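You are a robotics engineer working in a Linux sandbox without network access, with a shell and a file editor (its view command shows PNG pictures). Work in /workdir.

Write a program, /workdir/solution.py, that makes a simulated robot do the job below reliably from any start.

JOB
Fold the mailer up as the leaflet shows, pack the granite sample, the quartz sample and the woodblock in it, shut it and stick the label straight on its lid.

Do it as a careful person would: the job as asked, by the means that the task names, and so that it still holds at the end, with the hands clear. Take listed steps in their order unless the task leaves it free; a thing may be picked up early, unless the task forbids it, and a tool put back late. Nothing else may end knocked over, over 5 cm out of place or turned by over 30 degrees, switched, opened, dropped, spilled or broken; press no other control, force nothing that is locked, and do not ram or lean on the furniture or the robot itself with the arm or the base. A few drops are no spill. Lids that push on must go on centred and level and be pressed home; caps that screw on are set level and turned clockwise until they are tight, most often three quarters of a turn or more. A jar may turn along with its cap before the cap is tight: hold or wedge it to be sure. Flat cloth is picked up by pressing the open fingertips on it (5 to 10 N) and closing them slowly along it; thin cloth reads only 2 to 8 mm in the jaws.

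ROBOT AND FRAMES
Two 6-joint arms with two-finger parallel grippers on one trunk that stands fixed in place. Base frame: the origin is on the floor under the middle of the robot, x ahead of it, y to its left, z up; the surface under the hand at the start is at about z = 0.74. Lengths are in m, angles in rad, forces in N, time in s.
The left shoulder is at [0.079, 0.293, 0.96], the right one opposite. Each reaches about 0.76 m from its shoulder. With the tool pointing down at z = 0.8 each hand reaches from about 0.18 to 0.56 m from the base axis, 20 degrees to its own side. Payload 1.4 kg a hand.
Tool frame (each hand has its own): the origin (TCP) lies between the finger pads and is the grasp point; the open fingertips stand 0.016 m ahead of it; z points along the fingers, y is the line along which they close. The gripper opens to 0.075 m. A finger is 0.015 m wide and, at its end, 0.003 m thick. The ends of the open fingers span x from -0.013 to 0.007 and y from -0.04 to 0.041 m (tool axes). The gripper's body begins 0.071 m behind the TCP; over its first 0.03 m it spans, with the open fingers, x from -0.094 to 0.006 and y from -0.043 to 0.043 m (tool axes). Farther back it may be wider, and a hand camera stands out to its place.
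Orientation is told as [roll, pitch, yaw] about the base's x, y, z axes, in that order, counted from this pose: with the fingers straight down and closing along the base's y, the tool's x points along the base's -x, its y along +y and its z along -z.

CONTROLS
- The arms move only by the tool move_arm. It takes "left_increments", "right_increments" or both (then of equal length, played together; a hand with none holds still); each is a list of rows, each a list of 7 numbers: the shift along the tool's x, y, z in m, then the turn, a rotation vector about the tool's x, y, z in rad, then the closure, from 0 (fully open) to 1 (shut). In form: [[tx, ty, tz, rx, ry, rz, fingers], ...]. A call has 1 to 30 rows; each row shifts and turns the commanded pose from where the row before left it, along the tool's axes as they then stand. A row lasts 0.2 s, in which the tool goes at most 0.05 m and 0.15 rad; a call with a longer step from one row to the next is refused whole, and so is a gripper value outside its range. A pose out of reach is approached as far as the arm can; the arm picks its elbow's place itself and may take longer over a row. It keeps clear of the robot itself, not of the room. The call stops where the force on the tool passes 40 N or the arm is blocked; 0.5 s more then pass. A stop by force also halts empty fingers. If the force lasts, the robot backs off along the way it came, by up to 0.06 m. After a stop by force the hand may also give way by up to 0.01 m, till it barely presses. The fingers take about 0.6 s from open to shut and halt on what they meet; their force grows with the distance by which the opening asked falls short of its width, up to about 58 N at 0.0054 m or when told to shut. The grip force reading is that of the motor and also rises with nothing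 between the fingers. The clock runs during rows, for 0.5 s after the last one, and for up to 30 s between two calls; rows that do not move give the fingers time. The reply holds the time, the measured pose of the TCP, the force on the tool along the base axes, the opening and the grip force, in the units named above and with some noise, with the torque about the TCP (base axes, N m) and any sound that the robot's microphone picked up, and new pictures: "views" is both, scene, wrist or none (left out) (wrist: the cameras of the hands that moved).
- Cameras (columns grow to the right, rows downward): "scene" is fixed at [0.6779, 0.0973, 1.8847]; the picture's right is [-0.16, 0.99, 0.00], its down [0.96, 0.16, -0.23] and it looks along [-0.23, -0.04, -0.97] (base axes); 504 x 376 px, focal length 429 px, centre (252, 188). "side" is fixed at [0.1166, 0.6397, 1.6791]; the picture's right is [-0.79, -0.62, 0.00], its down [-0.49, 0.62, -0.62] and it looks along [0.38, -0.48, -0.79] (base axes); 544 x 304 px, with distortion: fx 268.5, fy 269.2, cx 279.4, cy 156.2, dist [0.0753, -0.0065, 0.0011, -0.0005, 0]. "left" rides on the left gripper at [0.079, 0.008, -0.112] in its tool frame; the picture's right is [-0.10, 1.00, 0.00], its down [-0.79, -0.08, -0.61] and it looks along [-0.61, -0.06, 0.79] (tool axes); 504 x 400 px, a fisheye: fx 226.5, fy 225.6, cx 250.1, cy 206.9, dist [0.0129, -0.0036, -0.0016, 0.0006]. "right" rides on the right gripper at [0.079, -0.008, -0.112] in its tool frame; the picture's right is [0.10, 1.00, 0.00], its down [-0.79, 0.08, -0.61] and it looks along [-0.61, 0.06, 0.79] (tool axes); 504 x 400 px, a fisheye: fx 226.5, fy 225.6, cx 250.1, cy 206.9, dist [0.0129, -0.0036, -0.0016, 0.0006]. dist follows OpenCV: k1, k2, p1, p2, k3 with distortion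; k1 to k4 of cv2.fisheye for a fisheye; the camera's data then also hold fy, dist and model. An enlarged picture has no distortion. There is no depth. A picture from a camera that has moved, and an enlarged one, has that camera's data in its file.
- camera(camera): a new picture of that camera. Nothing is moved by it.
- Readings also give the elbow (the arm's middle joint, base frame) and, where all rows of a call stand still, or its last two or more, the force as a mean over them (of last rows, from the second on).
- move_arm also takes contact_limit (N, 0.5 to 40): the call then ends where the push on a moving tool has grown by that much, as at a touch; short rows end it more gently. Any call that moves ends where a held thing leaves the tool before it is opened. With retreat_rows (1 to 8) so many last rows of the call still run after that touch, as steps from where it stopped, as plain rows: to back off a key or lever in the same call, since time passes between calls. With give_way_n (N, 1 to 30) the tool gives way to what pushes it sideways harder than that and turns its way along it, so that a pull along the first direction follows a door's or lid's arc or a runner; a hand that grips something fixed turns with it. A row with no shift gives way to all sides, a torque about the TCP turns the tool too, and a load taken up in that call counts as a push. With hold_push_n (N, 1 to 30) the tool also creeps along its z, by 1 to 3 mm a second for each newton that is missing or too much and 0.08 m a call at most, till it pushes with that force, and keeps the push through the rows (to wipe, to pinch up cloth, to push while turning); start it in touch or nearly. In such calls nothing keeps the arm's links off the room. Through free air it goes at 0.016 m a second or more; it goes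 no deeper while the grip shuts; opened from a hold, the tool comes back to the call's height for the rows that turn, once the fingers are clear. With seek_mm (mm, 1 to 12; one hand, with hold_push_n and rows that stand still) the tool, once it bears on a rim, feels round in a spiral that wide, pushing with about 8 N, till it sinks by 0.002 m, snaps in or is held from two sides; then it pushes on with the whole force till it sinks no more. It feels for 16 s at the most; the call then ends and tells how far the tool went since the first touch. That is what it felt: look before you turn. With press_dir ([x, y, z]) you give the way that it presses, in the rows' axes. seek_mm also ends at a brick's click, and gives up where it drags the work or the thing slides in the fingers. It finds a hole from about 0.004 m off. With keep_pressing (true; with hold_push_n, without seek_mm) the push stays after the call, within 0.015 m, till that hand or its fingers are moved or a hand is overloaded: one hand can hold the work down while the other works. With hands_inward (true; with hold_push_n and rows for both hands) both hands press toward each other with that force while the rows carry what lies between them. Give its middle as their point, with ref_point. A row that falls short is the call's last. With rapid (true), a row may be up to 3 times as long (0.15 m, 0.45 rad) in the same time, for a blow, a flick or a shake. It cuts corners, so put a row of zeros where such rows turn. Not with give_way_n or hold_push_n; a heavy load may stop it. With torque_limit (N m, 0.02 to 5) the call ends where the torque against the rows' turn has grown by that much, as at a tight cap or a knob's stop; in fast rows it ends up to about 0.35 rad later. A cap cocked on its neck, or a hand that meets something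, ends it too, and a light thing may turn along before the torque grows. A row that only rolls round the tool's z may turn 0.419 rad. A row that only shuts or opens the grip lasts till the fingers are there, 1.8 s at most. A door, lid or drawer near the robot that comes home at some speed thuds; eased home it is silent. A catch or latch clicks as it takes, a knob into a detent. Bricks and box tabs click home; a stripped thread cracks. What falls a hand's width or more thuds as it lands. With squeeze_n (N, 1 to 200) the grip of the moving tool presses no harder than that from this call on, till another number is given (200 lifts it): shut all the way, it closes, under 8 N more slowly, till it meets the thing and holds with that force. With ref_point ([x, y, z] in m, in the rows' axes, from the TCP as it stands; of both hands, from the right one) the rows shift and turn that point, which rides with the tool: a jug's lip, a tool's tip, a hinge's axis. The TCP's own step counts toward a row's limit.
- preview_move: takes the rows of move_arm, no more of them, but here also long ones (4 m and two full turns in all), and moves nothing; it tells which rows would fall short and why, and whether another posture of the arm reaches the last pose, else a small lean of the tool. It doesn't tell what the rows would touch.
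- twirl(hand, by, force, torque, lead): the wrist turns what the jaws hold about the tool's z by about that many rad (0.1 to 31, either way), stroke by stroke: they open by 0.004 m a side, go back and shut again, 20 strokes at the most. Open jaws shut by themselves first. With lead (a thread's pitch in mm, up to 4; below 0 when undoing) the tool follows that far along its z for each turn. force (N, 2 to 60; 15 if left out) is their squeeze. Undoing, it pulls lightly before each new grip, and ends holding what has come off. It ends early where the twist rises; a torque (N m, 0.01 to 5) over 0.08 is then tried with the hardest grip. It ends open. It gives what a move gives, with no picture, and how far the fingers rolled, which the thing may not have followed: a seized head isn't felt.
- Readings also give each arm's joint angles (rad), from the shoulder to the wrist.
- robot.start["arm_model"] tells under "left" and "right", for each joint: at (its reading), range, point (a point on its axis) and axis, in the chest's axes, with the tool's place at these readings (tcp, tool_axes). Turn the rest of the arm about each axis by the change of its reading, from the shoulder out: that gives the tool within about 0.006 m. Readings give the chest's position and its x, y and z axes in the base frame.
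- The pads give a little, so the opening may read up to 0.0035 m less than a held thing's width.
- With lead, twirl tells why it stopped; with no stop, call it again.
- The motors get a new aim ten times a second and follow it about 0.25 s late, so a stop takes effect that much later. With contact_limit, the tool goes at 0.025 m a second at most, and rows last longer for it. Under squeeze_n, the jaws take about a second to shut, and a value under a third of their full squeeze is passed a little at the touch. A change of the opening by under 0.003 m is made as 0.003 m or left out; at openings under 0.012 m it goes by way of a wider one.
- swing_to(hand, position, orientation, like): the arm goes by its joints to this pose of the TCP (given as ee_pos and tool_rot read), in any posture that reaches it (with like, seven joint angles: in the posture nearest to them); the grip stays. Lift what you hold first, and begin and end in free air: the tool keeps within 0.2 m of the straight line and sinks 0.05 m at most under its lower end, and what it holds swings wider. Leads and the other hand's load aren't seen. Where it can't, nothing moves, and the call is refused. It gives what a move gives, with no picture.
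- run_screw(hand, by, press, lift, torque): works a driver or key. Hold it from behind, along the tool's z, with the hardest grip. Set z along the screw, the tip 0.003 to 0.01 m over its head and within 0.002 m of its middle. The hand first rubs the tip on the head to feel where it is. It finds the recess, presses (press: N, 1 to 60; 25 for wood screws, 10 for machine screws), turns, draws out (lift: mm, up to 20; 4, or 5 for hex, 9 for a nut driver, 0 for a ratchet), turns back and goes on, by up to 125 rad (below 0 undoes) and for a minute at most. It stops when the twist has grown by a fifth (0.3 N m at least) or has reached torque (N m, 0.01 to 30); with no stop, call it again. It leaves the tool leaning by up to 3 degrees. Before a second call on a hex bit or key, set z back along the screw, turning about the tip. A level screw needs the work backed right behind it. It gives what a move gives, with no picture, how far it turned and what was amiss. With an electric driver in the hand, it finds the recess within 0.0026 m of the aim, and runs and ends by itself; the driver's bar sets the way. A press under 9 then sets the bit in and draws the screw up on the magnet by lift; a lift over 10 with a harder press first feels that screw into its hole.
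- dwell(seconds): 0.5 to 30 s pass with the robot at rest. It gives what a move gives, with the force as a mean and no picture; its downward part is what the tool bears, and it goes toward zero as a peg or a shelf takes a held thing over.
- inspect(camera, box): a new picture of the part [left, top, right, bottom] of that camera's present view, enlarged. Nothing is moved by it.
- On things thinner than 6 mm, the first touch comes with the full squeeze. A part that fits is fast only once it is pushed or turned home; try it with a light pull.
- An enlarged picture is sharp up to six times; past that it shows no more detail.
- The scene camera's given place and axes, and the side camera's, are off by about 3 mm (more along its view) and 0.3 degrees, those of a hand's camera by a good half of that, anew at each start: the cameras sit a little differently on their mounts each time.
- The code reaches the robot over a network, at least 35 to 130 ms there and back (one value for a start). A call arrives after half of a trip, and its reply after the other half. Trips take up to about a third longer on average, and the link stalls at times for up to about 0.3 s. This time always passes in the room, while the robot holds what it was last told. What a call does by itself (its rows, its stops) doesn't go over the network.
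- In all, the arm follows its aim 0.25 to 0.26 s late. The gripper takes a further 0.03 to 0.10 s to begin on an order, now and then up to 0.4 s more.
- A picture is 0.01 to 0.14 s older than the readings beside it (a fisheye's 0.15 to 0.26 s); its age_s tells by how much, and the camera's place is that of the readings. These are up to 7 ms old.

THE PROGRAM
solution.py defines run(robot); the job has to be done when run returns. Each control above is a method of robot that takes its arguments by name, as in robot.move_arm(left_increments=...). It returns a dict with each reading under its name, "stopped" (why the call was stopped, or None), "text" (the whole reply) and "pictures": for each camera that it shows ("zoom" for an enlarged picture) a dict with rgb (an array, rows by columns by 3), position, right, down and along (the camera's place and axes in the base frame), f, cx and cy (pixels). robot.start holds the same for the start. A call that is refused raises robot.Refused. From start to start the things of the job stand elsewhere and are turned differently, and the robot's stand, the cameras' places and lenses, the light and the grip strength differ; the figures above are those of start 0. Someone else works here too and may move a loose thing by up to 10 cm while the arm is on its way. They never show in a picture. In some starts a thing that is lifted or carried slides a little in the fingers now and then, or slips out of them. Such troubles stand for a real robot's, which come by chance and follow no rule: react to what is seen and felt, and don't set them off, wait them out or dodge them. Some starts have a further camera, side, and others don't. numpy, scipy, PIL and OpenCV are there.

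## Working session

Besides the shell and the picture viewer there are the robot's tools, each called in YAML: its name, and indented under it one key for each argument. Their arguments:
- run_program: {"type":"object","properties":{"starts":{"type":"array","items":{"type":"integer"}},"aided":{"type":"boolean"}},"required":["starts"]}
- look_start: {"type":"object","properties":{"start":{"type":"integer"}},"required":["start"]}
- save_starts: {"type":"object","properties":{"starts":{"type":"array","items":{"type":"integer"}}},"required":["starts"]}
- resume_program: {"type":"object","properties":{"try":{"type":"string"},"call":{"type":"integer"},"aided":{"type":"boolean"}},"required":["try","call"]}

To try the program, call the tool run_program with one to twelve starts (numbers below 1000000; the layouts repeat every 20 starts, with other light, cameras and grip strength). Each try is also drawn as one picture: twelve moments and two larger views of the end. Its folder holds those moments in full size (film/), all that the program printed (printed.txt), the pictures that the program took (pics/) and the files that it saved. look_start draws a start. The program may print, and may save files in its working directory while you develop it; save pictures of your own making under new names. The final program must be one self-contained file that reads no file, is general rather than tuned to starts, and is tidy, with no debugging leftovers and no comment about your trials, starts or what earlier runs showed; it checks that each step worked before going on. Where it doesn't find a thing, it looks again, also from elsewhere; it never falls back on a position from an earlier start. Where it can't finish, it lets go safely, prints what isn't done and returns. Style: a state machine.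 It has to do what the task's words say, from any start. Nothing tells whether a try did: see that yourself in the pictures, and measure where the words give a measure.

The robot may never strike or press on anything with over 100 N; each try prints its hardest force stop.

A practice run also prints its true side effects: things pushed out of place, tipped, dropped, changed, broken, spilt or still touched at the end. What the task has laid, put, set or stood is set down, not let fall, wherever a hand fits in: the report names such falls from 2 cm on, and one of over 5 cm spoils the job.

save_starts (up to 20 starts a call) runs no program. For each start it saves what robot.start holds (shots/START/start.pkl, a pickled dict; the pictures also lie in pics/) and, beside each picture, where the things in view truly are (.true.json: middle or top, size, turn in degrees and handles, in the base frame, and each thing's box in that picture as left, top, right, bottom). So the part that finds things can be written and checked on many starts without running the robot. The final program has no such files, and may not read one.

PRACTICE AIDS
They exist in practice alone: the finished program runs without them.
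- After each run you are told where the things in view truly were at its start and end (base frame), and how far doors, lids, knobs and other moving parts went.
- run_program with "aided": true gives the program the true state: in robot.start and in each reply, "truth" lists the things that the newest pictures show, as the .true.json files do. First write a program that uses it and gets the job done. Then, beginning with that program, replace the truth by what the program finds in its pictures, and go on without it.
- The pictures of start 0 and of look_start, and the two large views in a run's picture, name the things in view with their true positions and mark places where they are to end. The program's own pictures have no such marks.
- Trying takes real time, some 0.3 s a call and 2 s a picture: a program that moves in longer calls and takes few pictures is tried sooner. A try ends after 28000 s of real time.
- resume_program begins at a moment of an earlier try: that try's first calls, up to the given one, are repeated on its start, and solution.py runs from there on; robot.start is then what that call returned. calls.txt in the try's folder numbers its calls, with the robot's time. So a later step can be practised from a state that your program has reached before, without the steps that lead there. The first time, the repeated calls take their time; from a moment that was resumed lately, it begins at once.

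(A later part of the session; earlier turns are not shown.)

run_program:
  starts: [60,61,62,64,65,66,68,70,76]
  aided: true

```text
start 60: the program ran to its end; ended at 698 s after 375 calls; force stops 0; side effects: none; picture: runs/061_start60/film.png
truly, at the start (base frame, m): mailer middle [0.404, 0.047, 0.741], turned -116.0 degrees; granite sample middle [0.302, 0.351, 0.749], turned 43.0 degrees; mailer inside top [0.407, 0.045, 0.743], turned -116.0 degrees; quartz sample middle [0.417, 0.337, 0.749], turned 120.0 degrees; woodblock middle [0.51, -0.247, 0.749], turned -13.0 degrees; label middle [0.694, -0.269, 0.815], turned -117.0 degrees; mailer right wall top middle [0.329, -0.106, 0.741], turned to 0.0 degrees (shut 90.0, open 0.0); mailer right outer wall middle [0.344, -0.074, 0.741], turned to -0.0 degrees (shut 90.0, open 0.0); mailer left front ear middle [0.379, 0.199, 0.741], turned to -0.0 degrees (shut 90.0, open 0.0); mailer right inner wall middle [0.314, -0.137, 0.741], turned to 0.0 degrees (shut 90.0, open 0.0); mailer right front ear middle [0.268, -0.027, 0.741], turned to -0.0 degrees (shut 90.0, open 0.0); mailer right back ear middle [0.428, -0.106, 0.741], turned to 0.0 degrees (shut 90.0, open 0.0); mailer front wall middle [0.322, 0.086, 0.741], turned to 0.0 degrees (shut 90.0, open 0.0); mailer left outer wall middle [0.463, 0.168, 0.741], turned to -0.0 degrees (shut 90.0, open 0.0); mailer left wall top middle [0.478, 0.199, 0.741], turned to 0.0 degrees (shut 90.0, open 0.0); mailer left inner wall middle [0.493, 0.23, 0.741], turned to 0.0 degrees (shut 90.0, open 0.0)
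truly, at the end (base frame, m): mailer middle [0.392, 0.049, 0.741], turned -89.0 degrees; granite sample middle [0.302, 0.351, 0.749], turned 43.0 degrees; mailer inside top [0.396, 0.049, 0.743], turned -89.0 degrees; quartz sample middle [0.424, 0.36, 0.749], turned 120.0 degrees; woodblock middle [0.51, -0.247, 0.749], turned -13.0 degrees; label middle [0.694, -0.269, 0.815], turned -117.0 degrees; mailer left inner wall middle [0.388, 0.215, 0.789], turned to 56.3 degrees (shut 90.0, open 0.0); mailer left front ear middle [0.316, 0.173, 0.769], turned to -9.3 degrees (shut 90.0, open 0.0); mailer left wall top middle [0.388, 0.216, 0.757], turned to 28.6 degrees (shut 90.0, open 0.0); mailer left outer wall middle [0.389, 0.183, 0.748], turned to 11.7 degrees (shut 90.0, open 0.0); mailer right inner wall middle [0.396, -0.132, 0.805], turned to 0.9 degrees (shut 90.0, open 0.0); mailer left back ear middle [0.451, 0.152, 0.781], turned to 85.4 degrees (shut 90.0, open 0.0); mailer right wall top middle [0.396, -0.109, 0.78], turned to 11.3 degrees (shut 90.0, open 0.0)
truly, parts that move: mailer right wall top turns from 90 (shut) to 0 (open) degrees: 0 at the start, 0 to 26.4 on the way, 11.3 at the end; mailer right outer wall turns from 90 (shut) to 0 (open) degrees: -0 at the start, -3.6 to 91.3 on the way, 34.9 at the end; mailer left front ear turns from 90 (shut) to 0 (open) degrees: -0 at the start, -44.8 to 156.6 on the way, -9.3 at the end; mailer right inner wall turns from 90 (shut) to 0 (open) degrees: 0 at the start, -1.6 to 9.6 on the way, 0.9 at the end; mailer right front ear turns from 90 (shut) to 0 (open) degrees: -0 at the start, -11 to 151.1 on the way, 77.5 at the end; mailer right back ear turns from 90 (shut) to 0 (open) degrees: 0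 at the start, 0 to 160.1 on the way, 84.5 at the end; mailer front wall turns from 90 (shut) to 0 (open) degrees: 0 at the start, 0 to 139.6 on the way, 81.7 at the end; mailer left outer wall turns from 90 (shut) to 0 (open) degrees: -0 at the start, -0 to 91.4 on the way, 11.7 at the end
first_side: the left side's tabs do not click home
first_side: the left side's tabs do not click home
first_side: the left side's tabs do not click home
Not done: the job stops at the step first_side.

start 61: the program ran to its end; ended at 859 s after 530 calls; force stops 0; side effects: none; picture: runs/061_start61/film.png
truly, at the start (base frame, m): mailer middle [0.349, 0.118, 0.741], turned -74.0 degrees; granite sample middle [0.378, 0.472, 0.749], turned 8.0 degrees; mailer inside top [0.353, 0.119, 0.743], turned -74.0 degrees; quartz sample middle [0.514, 0.456, 0.749], turned 43.0 degrees; woodblock middle [0.255, -0.219, 0.749], turned 59.0 degrees; label middle [0.393, -0.308, 0.815], turned -99.0 degrees; mailer left inner wall middle [0.293, 0.314, 0.741], turned to 0.0 degrees (shut 90.0, open 0.0); mailer left wall top middle [0.302, 0.281, 0.741], turned to 0.0 degrees (shut 90.0, open 0.0); mailer left back ear middle [0.4, 0.264, 0.741], turned to 0.0 degrees (shut 90.0, open 0.0); mailer left outer wall middle [0.312, 0.248, 0.741], turned to -0.0 degrees (shut 90.0, open 0.0); mailer right front ear middle [0.298, -0.028, 0.741], turned to -0.0 degrees (shut 90.0, open 0.0); mailer front wall middle [0.262, 0.093, 0.741], turned to 0.0 degrees (shut 90.0, open 0.0); mailer left lid wing middle [0.491, 0.278, 0.741], turned to 0.0 degrees (shut 90.0, open 0.0); mailer right outer wall middle [0.386, -0.012, 0.741], turned to -0.0 degrees (shut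 90.0, open 0.0); mailer left front ear middle [0.229, 0.215, 0.741], turned to -0.0 degrees (shut 90.0, open 0.0); mailer right wall top middle [0.395, -0.046, 0.741], turned to 0.0 degrees (shut 90.0, open 0.0)
truly, at the end (base frame, m): mailer middle [0.505, 0.146, 0.741], turned -61.0 degrees; granite sample middle [0.503, 0.146, 0.752], turned -63.0 degrees; mailer inside top [0.509, 0.148, 0.743], turned -61.0 degrees; quartz sample middle [0.478, 0.194, 0.752], turned 122.0 degrees; woodblock middle [0.531, 0.1, 0.752], turned 115.0 degrees; label middle [0.393, -0.308, 0.815], turned -99.0 degrees; label feeder middle [0.435, -0.315, 0.777], turned -99.0 degrees; mailer left wall top middle [0.458, 0.234, 0.804], turned to 92.1 degrees (shut 90.0, open 0.0); mailer left lid wing middle [0.461, 0.225, 0.823], turned to 95.4 degrees (shut 90.0, open 0.0); mailer left front ear middle [0.429, 0.219, 0.771], turned to 89.5 degrees (shut 90.0, open 0.0); mailer left outer wall middle [0.456, 0.237, 0.773], turned to 89.6 degrees (shut 90.0, open 0.0); mailer left inner wall middle [0.459, 0.231, 0.773], turned to 87.3 degrees (shut 90.0, open 0.0); mailer left back ear middle [0.486, 0.25, 0.771], turned to 89.5 degrees (shut 90.0, open 0.0); mailer tuck flap middle [0.454, 0.118, 0.871], turned to 50.6 degrees (shut 90.0, open 0.0); mailer lid middle [0.517, 0.153, 0.841], turned to 50.2 degrees (shut 90.0, open 0.0)
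truly, parts that move: mailer left inner wall turns from 90 (shut) to 0 (open) degrees: 0 at the start, -0.6 to 100.3 on the way, 87.3 at the end; mailer left wall top turns from 90 (shut) to 0 (open) degrees: 0 at the start, 0 to 99 on the way, 92.1 at the end; mailer left back ear turns from 90 (shut) to 0 (open) degrees: 0 at the start, 0 to 159.9 on the way, 89.5 at the end; mailer left outer wall turns from 90 (shut) to 0 (open) degrees: -0 at the start, -0 to 90.4 on the way, 89.6 at the end; mailer right front ear turns from 90 (shut) to 0 (open) degrees: -0 at the start, -24.1 to 151.1 on the way, 89.5 at the end; mailer front wall turns from 90 (shut) to 0 (open) degrees: 0 at the start, 0 to 145 on the way, 90.6 at the end; mailer left lid wing turns from 90 (shut) to 0 (open) degrees: 0 at the start, 0 to 160.8 on the way, 95.4 at the end; mailer right outer wall turns from 90 (shut) to 0 (open) degrees: -0 at the start, -2.8 to 90.4 on the way, 89.6 at the end
pack: the sample no longer lies where it was
shut: the lid panel is folded by 56 degrees only
shut: the lid panel is folded by 54 degrees only
shut: the lid panel is folded by 52 degrees only
Not done: the job stops at the step shut.

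start 62: the program ran to its end; ended at 893 s after 515 calls; force stops 1, the hardest at 40 N; side effects: none; picture: runs/061_start62/film.png
truly, at the start (base frame, m): mailer middle [0.415, 0.061, 0.741], turned -70.0 degrees; granite sample middle [0.54, 0.474, 0.749], turned 45.0 degrees; mailer inside top [0.418, 0.063, 0.743], turned -70.0 degrees; quartz sample middle [0.612, 0.324, 0.749], turned 15.0 degrees; woodblock middle [0.342, -0.261, 0.749], turned -23.0 degrees; label middle [0.596, -0.253, 0.815], turned -88.0 degrees; mailer left wall top middle [0.357, 0.221, 0.741], turned to 0.0 degrees (shut 90.0, open 0.0); mailer left inner wall middle [0.345, 0.253, 0.741], turned to 0.0 degrees (shut 90.0, open 0.0); mailer left outer wall middle [0.369, 0.188, 0.741], turned to -0.0 degrees (shut 90.0, open 0.0); mailer right front ear middle [0.373, -0.088, 0.741], turned to -0.0 degrees (shut 90.0, open 0.0); mailer left back ear middle [0.456, 0.21, 0.741], turned to 0.0 degrees (shut 90.0, open 0.0); mailer left front ear middle [0.288, 0.15, 0.741], turned to -0.0 degrees (shut 90.0, open 0.0); mailer front wall middle [0.33, 0.031, 0.741], turned to 0.0 degrees (shut 90.0, open 0.0); mailer right outer wall middle [0.46, -0.066, 0.741], turned to -0.0 degrees (shut 90.0, open 0.0); mailer right wall top middle [0.472, -0.099, 0.741], turned to 0.0 degrees (shut 90.0, open 0.0); mailer right inner wall middle [0.484, -0.131, 0.741], turned to 0.0 degrees (shut 90.0, open 0.0)
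truly, at the end (base frame, m): mailer middle [0.394, 0.052, 0.741], turned -89.0 degrees; granite sample middle [0.398, 0.102, 0.752], turned 94.0 degrees; mailer inside top [0.398, 0.052, 0.743], turned -89.0 degrees; quartz sample middle [0.397, 0.049, 0.752], turned 91.0 degrees; woodblock middle [0.401, -0.002, 0.752], turned -90.0 degrees; label middle [0.397, 0.026, 0.804], turned -90.0 degrees; mailer left front ear middle [0.36, 0.151, 0.772], turned to 89.5 degrees (shut 90.0, open 0.0); mailer left wall top middle [0.393, 0.152, 0.804], turned to 92.2 degrees (shut 90.0, open 0.0); mailer left outer wall middle [0.393, 0.155, 0.773], turned to 89.6 degrees (shut 90.0, open 0.0); mailer left inner wall middle [0.393, 0.148, 0.773], turned to 87.2 degrees (shut 90.0, open 0.0); mailer left lid wing middle [0.394, 0.141, 0.779], turned to 95.4 degrees (shut 90.0, open 0.0); mailer left back ear middle [0.425, 0.152, 0.771], turned to 89.5 degrees (shut 90.0, open 0.0)
truly, parts that move: mailer left wall top turns from 90 (shut) to 0 (open) degrees: 0 at the start, 0 to 97.4 on the way, 92.2 at the end; mailer left inner wall turns from 90 (shut) to 0 (open) degrees: 0 at the start, -1.6 to 109 on the way, 87.2 at the end; mailer left outer wall turns from 90 (shut) to 0 (open) degrees: -0 at the start, -0 to 90.7 on the way, 89.6 at the end; mailer right front ear turns from 90 (shut) to 0 (open) degrees: -0 at the start, -20.3 to 156.7 on the way, 89.5 at the end; mailer left back ear turns from 90 (shut) to 0 (open) degrees: 0 at the start, 0 to 162.7 on the way, 89.5 at the end; mailer left front ear turns from 90 (shut) to 0 (open) degrees: -0 at the start, -20.1 to 161.1 on the way, 89.5 at the end; mailer front wall turns from 90 (shut) to 0 (open)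 degrees: 0 at the start, 0 to 143.6 on the way, 89.2 at the end; mailer right outer wall turns from 90 (shut) to 0 (open) degrees: -0 at the start, -4.3 to 90.4 on the way, 89.6 at the end
front_wall: a move was stopped on its way

start 64: the program ran to its end; ended at 902 s after 534 calls; force stops 0; side effects: none; picture: runs/061_start64/film.png
truly, at the start (base frame, m): mailer middle [0.474, -0.094, 0.741], turned 31.0 degrees; granite sample middle [0.406, 0.335, 0.749], turned 153.0 degrees; mailer inside top [0.472, -0.091, 0.743], turned 31.0 degrees; quartz sample middle [0.504, 0.324, 0.749], turned -141.0 degrees; woodblock middle [0.451, -0.375, 0.749], turned 160.0 degrees; label middle [0.636, -0.391, 0.815], turned -65.0 degrees; mailer left front ear middle [0.412, -0.236, 0.741], turned to -0.0 degrees (shut 90.0, open 0.0); mailer left inner wall middle [0.299, -0.2, 0.741], turned to -0.0 degrees (shut 90.0, open 0.0); mailer tuck flap middle [0.337, 0.132, 0.741], turned to -0.0 degrees (shut 90.0, open 0.0); mailer left wall top middle [0.329, -0.182, 0.741], turned to -0.0 degrees (shut 90.0, open 0.0); mailer left outer wall middle [0.358, -0.164, 0.741], turned to -0.0 degrees (shut 90.0, open 0.0); mailer right lid wing middle [0.48, 0.12, 0.741], turned to 0.0 degrees (shut 90.0, open 0.0)
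truly, at the end (base frame, m): mailer middle [0.385, 0.043, 0.741], turned -88.0 degrees; granite sample middle [0.383, 0.095, 0.752], turned 96.0 degrees; mailer inside top [0.389, 0.043, 0.743], turned -88.0 degrees; quartz sample middle [0.393, 0.042, 0.752], turned -87.0 degrees; woodblock middle [0.389, -0.012, 0.752], turned 89.0 degrees; label middle [0.39, 0.016, 0.804], turned -88.0 degrees; mailer left wall top middle [0.38, 0.143, 0.804], turned to 91.3 degrees (shut 90.0, open 0.0); mailer left front ear middle [0.347, 0.141, 0.772], turned to 89.5 degrees (shut 90.0, open 0.0); mailer left outer wall middle [0.38, 0.146, 0.773], turned to 89.6 degrees (shut 90.0, open 0.0); mailer left inner wall middle [0.381, 0.139, 0.773], turned to 88.0 degrees (shut 90.0, open 0.0); mailer left lid wing middle [0.381, 0.134, 0.779], turned to 91.3 degrees (shut 90.0, open 0.0); mailer left back ear middle [0.413, 0.144, 0.771], turned to 89.5 degrees (shut 90.0, open 0.0)
truly, parts that move: mailer left front ear turns from 90 (shut) to 0 (open) degrees: -0 at the start, -19.1 to 158.7 on the way, 89.5 at the end; mailer left inner wall turns from 90 (shut) to 0 (open) degrees: -0 at the start, -0.4 to 103.1 on the way, 88 at the end; mailer tuck flap turns from 90 (shut) to 0 (open) degrees: -0 at the start, -0.7 to 115.5 on the way, 88.4 at the end; mailer left wall top turns from 90 (shut) to 0 (open) degrees: -0 at the start, -0 to 97.9 on the way, 91.3 at the end; mailer left outer wall turns from 90 (shut) to 0 (open) degrees: -0 at the start, -0.1 to 90 on the way, 89.6 at the end; mailer right lid wing turns from 90 (shut) to 0 (open) degrees: 0 at the start, -0.9 to 166.8 on the way, 99.1 at the end; mailer left back ear turns from 90 (shut) to 0 (open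) degrees: 0 at the start, 0 to 162 on the way, 89.5 at the end; mailer lid turns from 90 (shut) to 0 (open) degrees: -0 at the start, -14 to 91.5 on the way, 91.2 at the end

start 65: the program ran to its end; ended at 666 s after 381 calls; force stops 0; side effects: none; picture: runs/061_start65/film.png
truly, at the start (base frame, m): mailer middle [0.36, 0.131, 0.741], turned -118.0 degrees; granite sample middle [0.37, 0.403, 0.749], turned 160.0 degrees; mailer inside top [0.364, 0.129, 0.743], turned -118.0 degrees; quartz sample middle [0.504, 0.367, 0.749], turned -61.0 degrees; woodblock middle [0.355, -0.211, 0.749], turned 49.0 degrees; label middle [0.621, -0.227, 0.815], turned -105.0 degrees; mailer right wall top middle [0.281, -0.019, 0.741], turned to 0.0 degrees (shut 90.0, open 0.0); mailer right inner wall middle [0.265, -0.05, 0.741], turned to 0.0 degrees (shut 90.0, open 0.0); mailer right outer wall middle [0.297, 0.012, 0.741], turned to 0.0 degrees (shut 90.0, open 0.0); mailer right front ear middle [0.223, 0.061, 0.741], turned to -0.0 degrees (shut 90.0, open 0.0); mailer right back ear middle [0.381, -0.022, 0.741], turned to 0.0 degrees (shut 90.0, open 0.0); mailer left front ear middle [0.34, 0.284, 0.741], turned to -0.0 degrees (shut 90.0, open 0.0); mailer front wall middle [0.28, 0.173, 0.741], turned to -0.0 degrees (shut 90.0, open 0.0); mailer left outer wall middle [0.423, 0.251, 0.741], turned to 0.0 degrees (shut 90.0, open 0.0); mailer left wall top middle [0.439, 0.282, 0.741], turned to 0.0 degrees (shut 90.0, open 0.0); mailer back wall middle [0.44, 0.089, 0.741], turned to -0.0 degrees (shut 90.0, open 0.0)
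truly, at the end (base frame, m): mailer middle [0.402, 0.049, 0.741], turned -90.0 degrees; granite sample middle [0.37, 0.403, 0.749], turned 160.0 degrees; mailer inside top [0.406, 0.049, 0.743], turned -90.0 degrees; quartz sample middle [0.553, 0.397, 0.749], turned -61.0 degrees; woodblock middle [0.325, -0.227, 0.749], turned 49.0 degrees; label middle [0.621, -0.227, 0.815], turned -105.0 degrees; mailer left inner wall middle [0.402, 0.215, 0.786], turned to 62.3 degrees (shut 90.0, open 0.0); mailer left front ear middle [0.329, 0.175, 0.768], turned to -5.6 degrees (shut 90.0, open 0.0); mailer left wall top middle [0.402, 0.217, 0.753], turned to 28.3 degrees (shut 90.0, open 0.0); mailer left outer wall middle [0.402, 0.183, 0.746], turned to 8.5 degrees (shut 90.0, open 0.0); mailer right inner wall middle [0.402, -0.128, 0.806], turned to 1.0 degrees (shut 90.0, open 0.0); mailer right wall top middle [0.402, -0.11, 0.777], turned to 26.1 degrees (shut 90.0, open 0.0); mailer left back ear middle [0.464, 0.151, 0.781], turned to 83.7 degrees (shut 90.0, open 0.0)
truly, parts that move: mailer right wall top turns from 90 (shut) to 0 (open) degrees: 0 at the start, 0 to 62 on the way, 26.1 at the end; mailer right inner wall turns from 90 (shut) to 0 (open) degrees: 0 at the start, -0.7 to 13.8 on the way, 1 at the end; mailer right outer wall turns from 90 (shut) to 0 (open) degrees: 0 at the start, -4.3 to 81.2 on the way, 31.3 at the end; mailer right front ear turns from 90 (shut) to 0 (open) degrees: -0 at the start, -16.2 to 152.1 on the way, 76.2 at the end; mailer right back ear turns from 90 (shut) to 0 (open) degrees: 0 at the start, 0 to 162.2 on the way, 85.7 at the end; mailer left front ear turns from 90 (shut) to 0 (open) degrees: -0 at the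 start, -14.5 to 152.4 on the way, -5.6 at the end; mailer front wall turns from 90 (shut) to 0 (open) degrees: -0 at the start, -0 to 141.9 on the way, 67 at the end; mailer left outer wall turns from 90 (shut) to 0 (open) degrees: 0 at the start, 0 to 90.4 on the way, 8.5 at the end
back_wall: a move was stopped on its way
first_side: the left side's tabs do not click home
first_side: the back panel is folded by 52 degrees only
letting go: the mailer is not to be made out
letting go: the mailer is not to be made out
letting go: the mailer is not to be made out
first_side: the back panel is folded by 52 degrees only
Not done: the job stops at the step first_side.

start 66: the program ran to its end; ended at 820 s after 466 calls; force stops 0; side effects: none; picture: runs/061_start66/film.png
truly, at the start (base frame, m): mailer middle [0.49, -0.028, 0.741], turned 14.0 degrees; granite sample middle [0.292, 0.241, 0.749], turned 67.0 degrees; mailer inside top [0.489, -0.024, 0.743], turned 14.0 degrees; quartz sample middle [0.397, 0.41, 0.749], turned 116.0 degrees; woodblock middle [0.268, -0.184, 0.749], turned 28.0 degrees; label middle [0.44, -0.254, 0.815], turned -98.0 degrees; mailer left inner wall middle [0.292, -0.078, 0.741], turned to 0.0 degrees (shut 90.0, open 0.0); mailer left wall top middle [0.325, -0.07, 0.741], turned to 0.0 degrees (shut 90.0, open 0.0); mailer left outer wall middle [0.359, -0.061, 0.741], turned to -0.0 degrees (shut 90.0, open 0.0); mailer left lid wing middle [0.334, 0.118, 0.741], turned to 0.0 degrees (shut 90.0, open 0.0); mailer left front ear middle [0.389, -0.146, 0.741], turned to -0.0 degrees (shut 90.0, open 0.0); mailer tuck flap middle [0.425, 0.228, 0.741], turned to -0.0 degrees (shut 90.0, open 0.0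); mailer lid middle [0.446, 0.146, 0.741], turned to -0.0 degrees (shut 90.0, open 0.0); mailer left back ear middle [0.346, 0.027, 0.741], turned to 0.0 degrees (shut 90.0, open 0.0); mailer back wall middle [0.468, 0.06, 0.741], turned to -0.0 degrees (shut 90.0, open 0.0); label feeder middle [0.483, -0.26, 0.777], turned -98.0 degrees
truly, at the end (base frame, m): mailer middle [0.382, 0.062, 0.741], turned -87.0 degrees; granite sample middle [0.261, 0.383, 0.749], turned 61.0 degrees; mailer inside top [0.386, 0.062, 0.743], turned -87.0 degrees; quartz sample middle [0.374, 0.426, 0.749], turned 116.0 degrees; woodblock middle [0.268, -0.184, 0.749], turned 28.0 degrees; label middle [0.44, -0.254, 0.815], turned -98.0 degrees; mailer left inner wall middle [0.374, 0.229, 0.787], turned to 63.6 degrees (shut 90.0, open 0.0); mailer left wall top middle [0.374, 0.23, 0.755], turned to 23.2 degrees (shut 90.0, open 0.0); mailer left front ear middle [0.316, 0.183, 0.773], turned to 21.9 degrees (shut 90.0, open 0.0); mailer left outer wall middle [0.376, 0.196, 0.747], turned to 10.2 degrees (shut 90.0, open 0.0); label feeder middle [0.483, -0.26, 0.777], turned -98.0 degrees; mailer left back ear middle [0.439, 0.167, 0.781], turned to 83.4 degrees (shut 90.0, open 0.0); mailer right inner wall middle [0.391, -0.118, 0.804], turned to 0.8 degrees (shut 90.0, open 0.0); mailer left lid wing middle [0.521, 0.184, 0.827], turned to -1.2 degrees (shut 90.0, open 0.0); mailer right wall top middle [0.39, -0.098, 0.776], turned to 25.7 degrees (shut 90.0, open 0.0)
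truly, parts that move: mailer left inner wall turns from 90 (shut) to 0 (open) degrees: 0 at the start, -1.6 to 132.4 on the way, 63.6 at the end; mailer left wall top turns from 90 (shut) to 0 (open) degrees: 0 at the start, 0 to 59.2 on the way, 23.2 at the end; mailer left outer wall turns from 90 (shut) to 0 (open) degrees: -0 at the start, -0 to 90.5 on the way, 10.2 at the end; mailer left lid wing turns from 90 (shut) to 0 (open) degrees: 0 at the start, -1.5 to 1.1 on the way, -1.2 at the end; mailer left front ear turns from 90 (shut) to 0 (open) degrees: -0 at the start, -20.3 to 154.5 on the way, 21.9 at the end; mailer tuck flap turns from 90 (shut) to 0 (open) degrees: -0 at the start, -0 to 0.3 on the way, 0.2 at the end; mailer lid turns from 90 (shut) to 0 (open) degrees: -0 at the start, -5.5 to 0.2 on the way, 0.1 at the end; mailer left back ear turns from 90 (shut) to 0 (open) degrees: 0 at the start, 0 to 158.7 on the way, 83.4 at the end
start_front: the front panel is folded by 1 degrees only
first_side: the left side's tabs do not click home
first_side: the left side's tabs do not click home
first_side: the back panel is folded by 22 degrees only
letting go: the mailer is not to be made out
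letting go: the mailer is not to be made out
letting go: the mailer is not to be made out
Not done: the job stops at the step first_side.

start 68: the program ran to its end; ended at 888 s after 550 calls; force stops 1, the hardest at 40 N; side effects: none; picture: runs/061_start68/film.png
truly, at the start (base frame, m): mailer middle [0.34, 0.088, 0.741], turned -82.0 degrees; granite sample middle [0.36, 0.367, 0.749], turned 77.0 degrees; mailer inside top [0.344, 0.089, 0.743], turned -82.0 degrees; quartz sample middle [0.473, 0.328, 0.749], turned -34.0 degrees; woodblock middle [0.359, -0.371, 0.749], turned 57.0 degrees; label middle [0.479, -0.316, 0.815], turned -82.0 degrees; mailer left outer wall middle [0.321, 0.222, 0.741], turned to -0.0 degrees (shut 90.0, open 0.0); mailer left back ear middle [0.41, 0.226, 0.741], turned to 0.0 degrees (shut 90.0, open 0.0); mailer left wall top middle [0.316, 0.256, 0.741], turned to 0.0 degrees (shut 90.0, open 0.0); mailer left front ear middle [0.234, 0.201, 0.741], turned to -0.0 degrees (shut 90.0, open 0.0); mailer left inner wall middle [0.311, 0.29, 0.741], turned to 0.0 degrees (shut 90.0, open 0.0); mailer back wall middle [0.43, 0.101, 0.741], turned to -0.0 degrees (shut 90.0, open 0.0); mailer front wall middle [0.25, 0.076, 0.741], turned to -0.0 degrees (shut 90.0, open 0.0); mailer left lid wing middle [0.502, 0.228, 0.741], turned to 0.0 degrees (shut 90.0, open 0.0); mailer right front ear middle [0.269, -0.049, 0.741], turned to -0.0 degrees (shut 90.0, open 0.0); mailer lid middle [0.517, 0.113, 0.741], turned to -0.0 degrees (shut 90.0, open 0.0)
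truly, at the end (base frame, m): mailer middle [0.498, 0.162, 0.741], turned -55.0 degrees; granite sample middle [0.495, 0.161, 0.752], turned 124.0 degrees; mailer inside top [0.501, 0.164, 0.743], turned -55.0 degrees; quartz sample middle [0.466, 0.207, 0.752], turned -49.0 degrees; woodblock middle [0.529, 0.121, 0.752], turned 120.0 degrees; label middle [0.479, -0.316, 0.815], turned -82.0 degrees; mailer left wall top middle [0.441, 0.244, 0.805], turned to 90.3 degrees (shut 90.0, open 0.0); mailer left lid wing middle [0.445, 0.234, 0.821], turned to 95.0 degrees (shut 90.0, open 0.0); mailer left front ear middle [0.414, 0.226, 0.771], turned to 89.5 degrees (shut 90.0, open 0.0); mailer left outer wall middle [0.439, 0.247, 0.773], turned to 89.6 degrees (shut 90.0, open 0.0); mailer left inner wall middle [0.443, 0.241, 0.773], turned to 89.0 degrees (shut 90.0, open 0.0); mailer left back ear middle [0.468, 0.262, 0.771], turned to 89.5 degrees (shut 90.0, open 0.0); label feeder middle [0.521, -0.31, 0.777], turned -82.0 degrees; mailer tuck flap middle [0.45, 0.129, 0.86], turned to 67.0 degrees (shut 90.0, open 0.0); mailer lid middle [0.508, 0.169, 0.839], turned to 51.7 degrees (shut 90.0, open 0.0); mailer front wall middle [0.45, 0.129, 0.773], turned to 90.7 degrees (shut 90.0, open 0.0)
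truly, parts that move: mailer left outer wall turns from 90 (shut) to 0 (open) degrees: -0 at the start, -0 to 90.4 on the way, 89.6 at the end; mailer left back ear turns from 90 (shut) to 0 (open) degrees: 0 at the start, 0 to 161.6 on the way, 89.5 at the end; mailer left wall top turns from 90 (shut) to 0 (open) degrees: 0 at the start, 0 to 98.5 on the way, 90.3 at the end; mailer left front ear turns from 90 (shut) to 0 (open) degrees: -0 at the start, -20.3 to 160.2 on the way, 89.5 at the end; mailer left inner wall turns from 90 (shut) to 0 (open) degrees: 0 at the start, 0 to 105.9 on the way, 89 at the end; mailer back wall turns from 90 (shut) to 0 (open) degrees: -0 at the start, -0 to 91.2 on the way, 91.2 at the end; mailer front wall turns from 90 (shut) to 0 (open) degrees: -0 at the start, -0 to 143.6 on the way, 90.7 at the end; mailer left lid wing turns from 90 (shut) to 0 (open) degrees: 0 at the start, 0 to 160.3 on the way, 95 at the end
front_wall: a move was stopped on its way
shut: the lid panel is folded by 54 degrees only
shut: the lid panel is folded by 54 degrees only
shut: the lid panel is folded by 54 degrees only
Not done: the job stops at the step shut.

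start 70: the program ran to its end; ended at 313 s after 178 calls; force stops 3, the hardest at 40 N; side effects: none; picture: runs/061_start70/film.png
truly, at the start (base frame, m): mailer middle [0.453, 0.157, 0.741], turned 49.0 degrees; granite sample middle [0.602, 0.427, 0.749], turned -116.0 degrees; mailer inside top [0.45, 0.16, 0.743], turned 49.0 degrees; quartz sample middle [0.326, 0.418, 0.749], turned -109.0 degrees; woodblock middle [0.386, -0.279, 0.749], turned 125.0 degrees; label middle [0.546, -0.13, 0.815], turned -98.0 degrees; mailer left inner wall middle [0.318, 0.003, 0.741], turned to 0.0 degrees (shut 90.0, open 0.0); mailer left wall top middle [0.341, 0.029, 0.741], turned to 0.0 degrees (shut 90.0, open 0.0); mailer left outer wall middle [0.364, 0.056, 0.741], turned to -0.0 degrees (shut 90.0, open 0.0); mailer left front ear middle [0.437, 0.003, 0.741], turned to -0.0 degrees (shut 90.0, open 0.0); mailer left back ear middle [0.302, 0.121, 0.741], turned to 0.0 degrees (shut 90.0, open 0.0); mailer tuck flap middle [0.253, 0.331, 0.741], turned to -0.0 degrees (shut 90.0, open 0.0); mailer right lid wing middle [0.393, 0.363, 0.741], turned to 0.0 degrees (shut 90.0, open 0.0); mailer left lid wing middle [0.241, 0.189, 0.741], turned to 0.0 degrees (shut 90.0, open 0.0); mailer front wall middle [0.521, 0.098, 0.741], turned to 0.0 degrees (shut 90.0, open 0.0); mailer back wall middle [0.384, 0.217, 0.741], turned to -0.0 degrees (shut 90.0, open 0.0)
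truly, at the end (base frame, m): mailer middle [0.366, 0.128, 0.741], turned -93.0 degrees; granite sample middle [0.596, 0.448, 0.749], turned -115.0 degrees; mailer inside top [0.37, 0.128, 0.743], turned -93.0 degrees; quartz sample middle [0.354, 0.507, 0.749], turned -109.0 degrees; woodblock middle [0.386, -0.279, 0.749], turned 125.0 degrees; label middle [0.546, -0.13, 0.815], turned -98.0 degrees; mailer left inner wall middle [0.375, 0.332, 0.742], turned to -0.0 degrees (shut 90.0, open 0.0); mailer left front ear middle [0.283, 0.258, 0.746], turned to 0.5 degrees (shut 90.0, open 0.0); mailer left wall top middle [0.373, 0.297, 0.742], turned to 0.3 degrees (shut 90.0, open 0.0); mailer left outer wall middle [0.372, 0.263, 0.741], turned to -0.0 degrees (shut 90.0, open 0.0); mailer left back ear middle [0.46, 0.25, 0.742], turned to 0.7 degrees (shut 90.0, open 0.0); mailer front wall middle [0.276, 0.132, 0.746], turned to 7.9 degrees (shut 90.0, open 0.0)
truly, parts that move: mailer left inner wall turns from 90 (shut) to 0 (open) degrees: 0 at the start, 0 to 0 on the way, -0 at the end; mailer left wall top turns from 90 (shut) to 0 (open) degrees: 0 at the start, 0 to 1 on the way, 0.3 at the end; mailer left outer wall turns from 90 (shut) to 0 (open) degrees: -0 at the start, -0.1 to 0.2 on the way, -0 at the end; mailer left front ear turns from 90 (shut) to 0 (open) degrees: -0 at the start, -0 to 0.6 on the way, 0.5 at the end; mailer left back ear turns from 90 (shut) to 0 (open) degrees: 0 at the start, 0 to 0.8 on the way, 0.7 at the end; mailer tuck flap turns from 90 (shut) to 0 (open) degrees: -0 at the start, -0 to 0.4 on the way, 0.4 at the end; mailer right lid wing turns from 90 (shut) to 0 (open) degrees: 0 at the start, 0 to 0.4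 on the way, 0.4 at the end; mailer left lid wing turns from 90 (shut) to 0 (open) degrees: 0 at the start, 0 to 0.8 on the way, 0.8 at the end
front_wall: a move was stopped on its way
front_wall: a move was stopped on its way
front_wall: a move was stopped on its way
Not done: the job stops at the step front_wall.

start 76: the program ran to its end; ended at 836 s after 471 calls; force stops 1, the hardest at 40 N; side effects: none; picture: runs/061_start76/film.png
truly, at the start (base frame, m): mailer middle [0.352, 0.002, 0.741], turned 29.0 degrees; granite sample middle [0.365, 0.371, 0.749], turned 68.0 degrees; mailer inside top [0.35, 0.006, 0.743], turned 29.0 degrees; quartz sample middle [0.525, 0.446, 0.749], turned -139.0 degrees; woodblock middle [0.308, -0.274, 0.749], turned -148.0 degrees; label middle [0.411, -0.256, 0.815], turned -63.0 degrees; mailer left outer wall middle [0.234, -0.062, 0.741], turned to -0.0 degrees (shut 90.0, open 0.0); mailer left wall top middle [0.203, -0.079, 0.741], turned to -0.0 degrees (shut 90.0, open 0.0); mailer left front ear middle [0.284, -0.136, 0.741], turned to -0.0 degrees (shut 90.0, open 0.0); mailer left inner wall middle [0.173, -0.096, 0.741], turned to -0.0 degrees (shut 90.0, open 0.0); mailer left back ear middle [0.199, 0.02, 0.741], turned to 0.0 degrees (shut 90.0, open 0.0); mailer lid middle [0.266, 0.16, 0.741], turned to -0.0 degrees (shut 90.0, open 0.0); mailer front wall middle [0.395, -0.077, 0.741], turned to 0.0 degrees (shut 90.0, open 0.0); mailer back wall middle [0.309, 0.082, 0.741], turned to -0.0 degrees (shut 90.0, open 0.0); mailer tuck flap middle [0.225, 0.235, 0.741], turned to -0.0 degrees (shut 90.0, open 0.0); mailer right lid wing middle [0.367, 0.216, 0.741],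 turned to 0.0 degrees (shut 90.0, open 0.0)
truly, at the end (base frame, m): mailer middle [0.386, 0.103, 0.741], turned -86.0 degrees; granite sample middle [0.392, 0.484, 0.749], turned 69.0 degrees; mailer inside top [0.39, 0.103, 0.743], turned -86.0 degrees; quartz sample middle [0.525, 0.446, 0.749], turned -139.0 degrees; woodblock middle [0.308, -0.274, 0.749], turned -148.0 degrees; label middle [0.411, -0.256, 0.815], turned -63.0 degrees; mailer left inner wall middle [0.375, 0.265, 0.79], turned to 51.3 degrees (shut 90.0, open 0.0); mailer left front ear middle [0.32, 0.221, 0.774], turned to 29.5 degrees (shut 90.0, open 0.0); mailer left wall top middle [0.374, 0.269, 0.757], turned to 39.4 degrees (shut 90.0, open 0.0); mailer left outer wall middle [0.377, 0.237, 0.748], turned to 11.7 degrees (shut 90.0, open 0.0); label feeder middle [0.45, -0.237, 0.777], turned -63.0 degrees; mailer left back ear middle [0.441, 0.208, 0.781], turned to 85.7 degrees (shut 90.0, open 0.0); mailer left lid wing middle [0.523, 0.228, 0.827], turned to 0.6 degrees (shut 90.0, open 0.0); mailer front wall middle [0.316, 0.098, 0.771], turned to 68.8 degrees (shut 90.0, open 0.0); mailer right inner wall middle [0.398, -0.075, 0.806], turned to 2.5 degrees (shut 90.0, open 0.0)
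truly, parts that move: mailer left outer wall turns from 90 (shut) to 0 (open) degrees: -0 at the start, -0.2 to 90.1 on the way, 11.7 at the end; mailer left wall top turns from 90 (shut) to 0 (open) degrees: -0 at the start, -0.1 to 93.5 on the way, 39.4 at the end; mailer left front ear turns from 90 (shut) to 0 (open) degrees: -0 at the start, -18.5 to 156.6 on the way, 29.5 at the end; mailer left inner wall turns from 90 (shut) to 0 (open) degrees: -0 at the start, -1.6 to 109.3 on the way, 51.3 at the end; mailer left back ear turns from 90 (shut) to 0 (open) degrees: 0 at the start, 0 to 162.5 on the way, 85.7 at the end; mailer lid turns from 90 (shut) to 0 (open) degrees: -0 at the start, -3.5 to 0.1 on the way, -1.4 at the end; mailer front wall turns from 90 (shut) to 0 (open) degrees: 0 at the start, 0 to 143 on the way, 68.8 at the end; mailer back wall turns from 90 (shut) to 0 (open) degrees: -0 at the start, -0.1 to 91.9 on the way, 91.9 at the end
sides: a move was stopped on its way
first_side: the left side's tabs do not click home
first_side: the left side's tabs do not click home
first_side: the left side's tabs do not click home
Not done: the job stops at the step first_side.
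```

```bash
cd /workdir; ls; ls runs | tail -12; wc -l src/*.py; cat tools/sec.sh
```

```text
dev.py
exp
old
pics
runs
shots
solution.py
src
start0
tools
view
060_start43
060_start49
060_start51
061_start60
061_start61
061_start62
061_start64
061_start65
061_start66
061_start68
061_start70
061_start76
   111 src/a_kin.py
    55 src/b_cam.py
   132 src/c_model.py
   155 src/d_track.py
   150 src/d_u_things.py
   356 src/e_rig.py
   159 src/g_work.py
   322 src/g_x_arrange.py
   348 src/h_fold.py
    85 src/i_pack.py
   145 src/j_lid.py
   120 src/k_label.py
    52 src/l_run.py
  2190 total
#!/bin/bash
# sec.sh RUN_startS STATE [lines]: log from the first visit of STATE on
awk "/^== $2/{p=1} p" /workdir/runs/$1/log.txt | grep -v "stops so far" | sed 's/pose err//; s/tilt 0$//; s/(the readings.*//; s/; the commanded.*//; s/ w0.0\/4[0-9]//g; s/  */ /g; s/\[ /[/g; s/rfe 0\/[0-9]* //' | cut -c1-${4:-210} | head -${3:-30}
```

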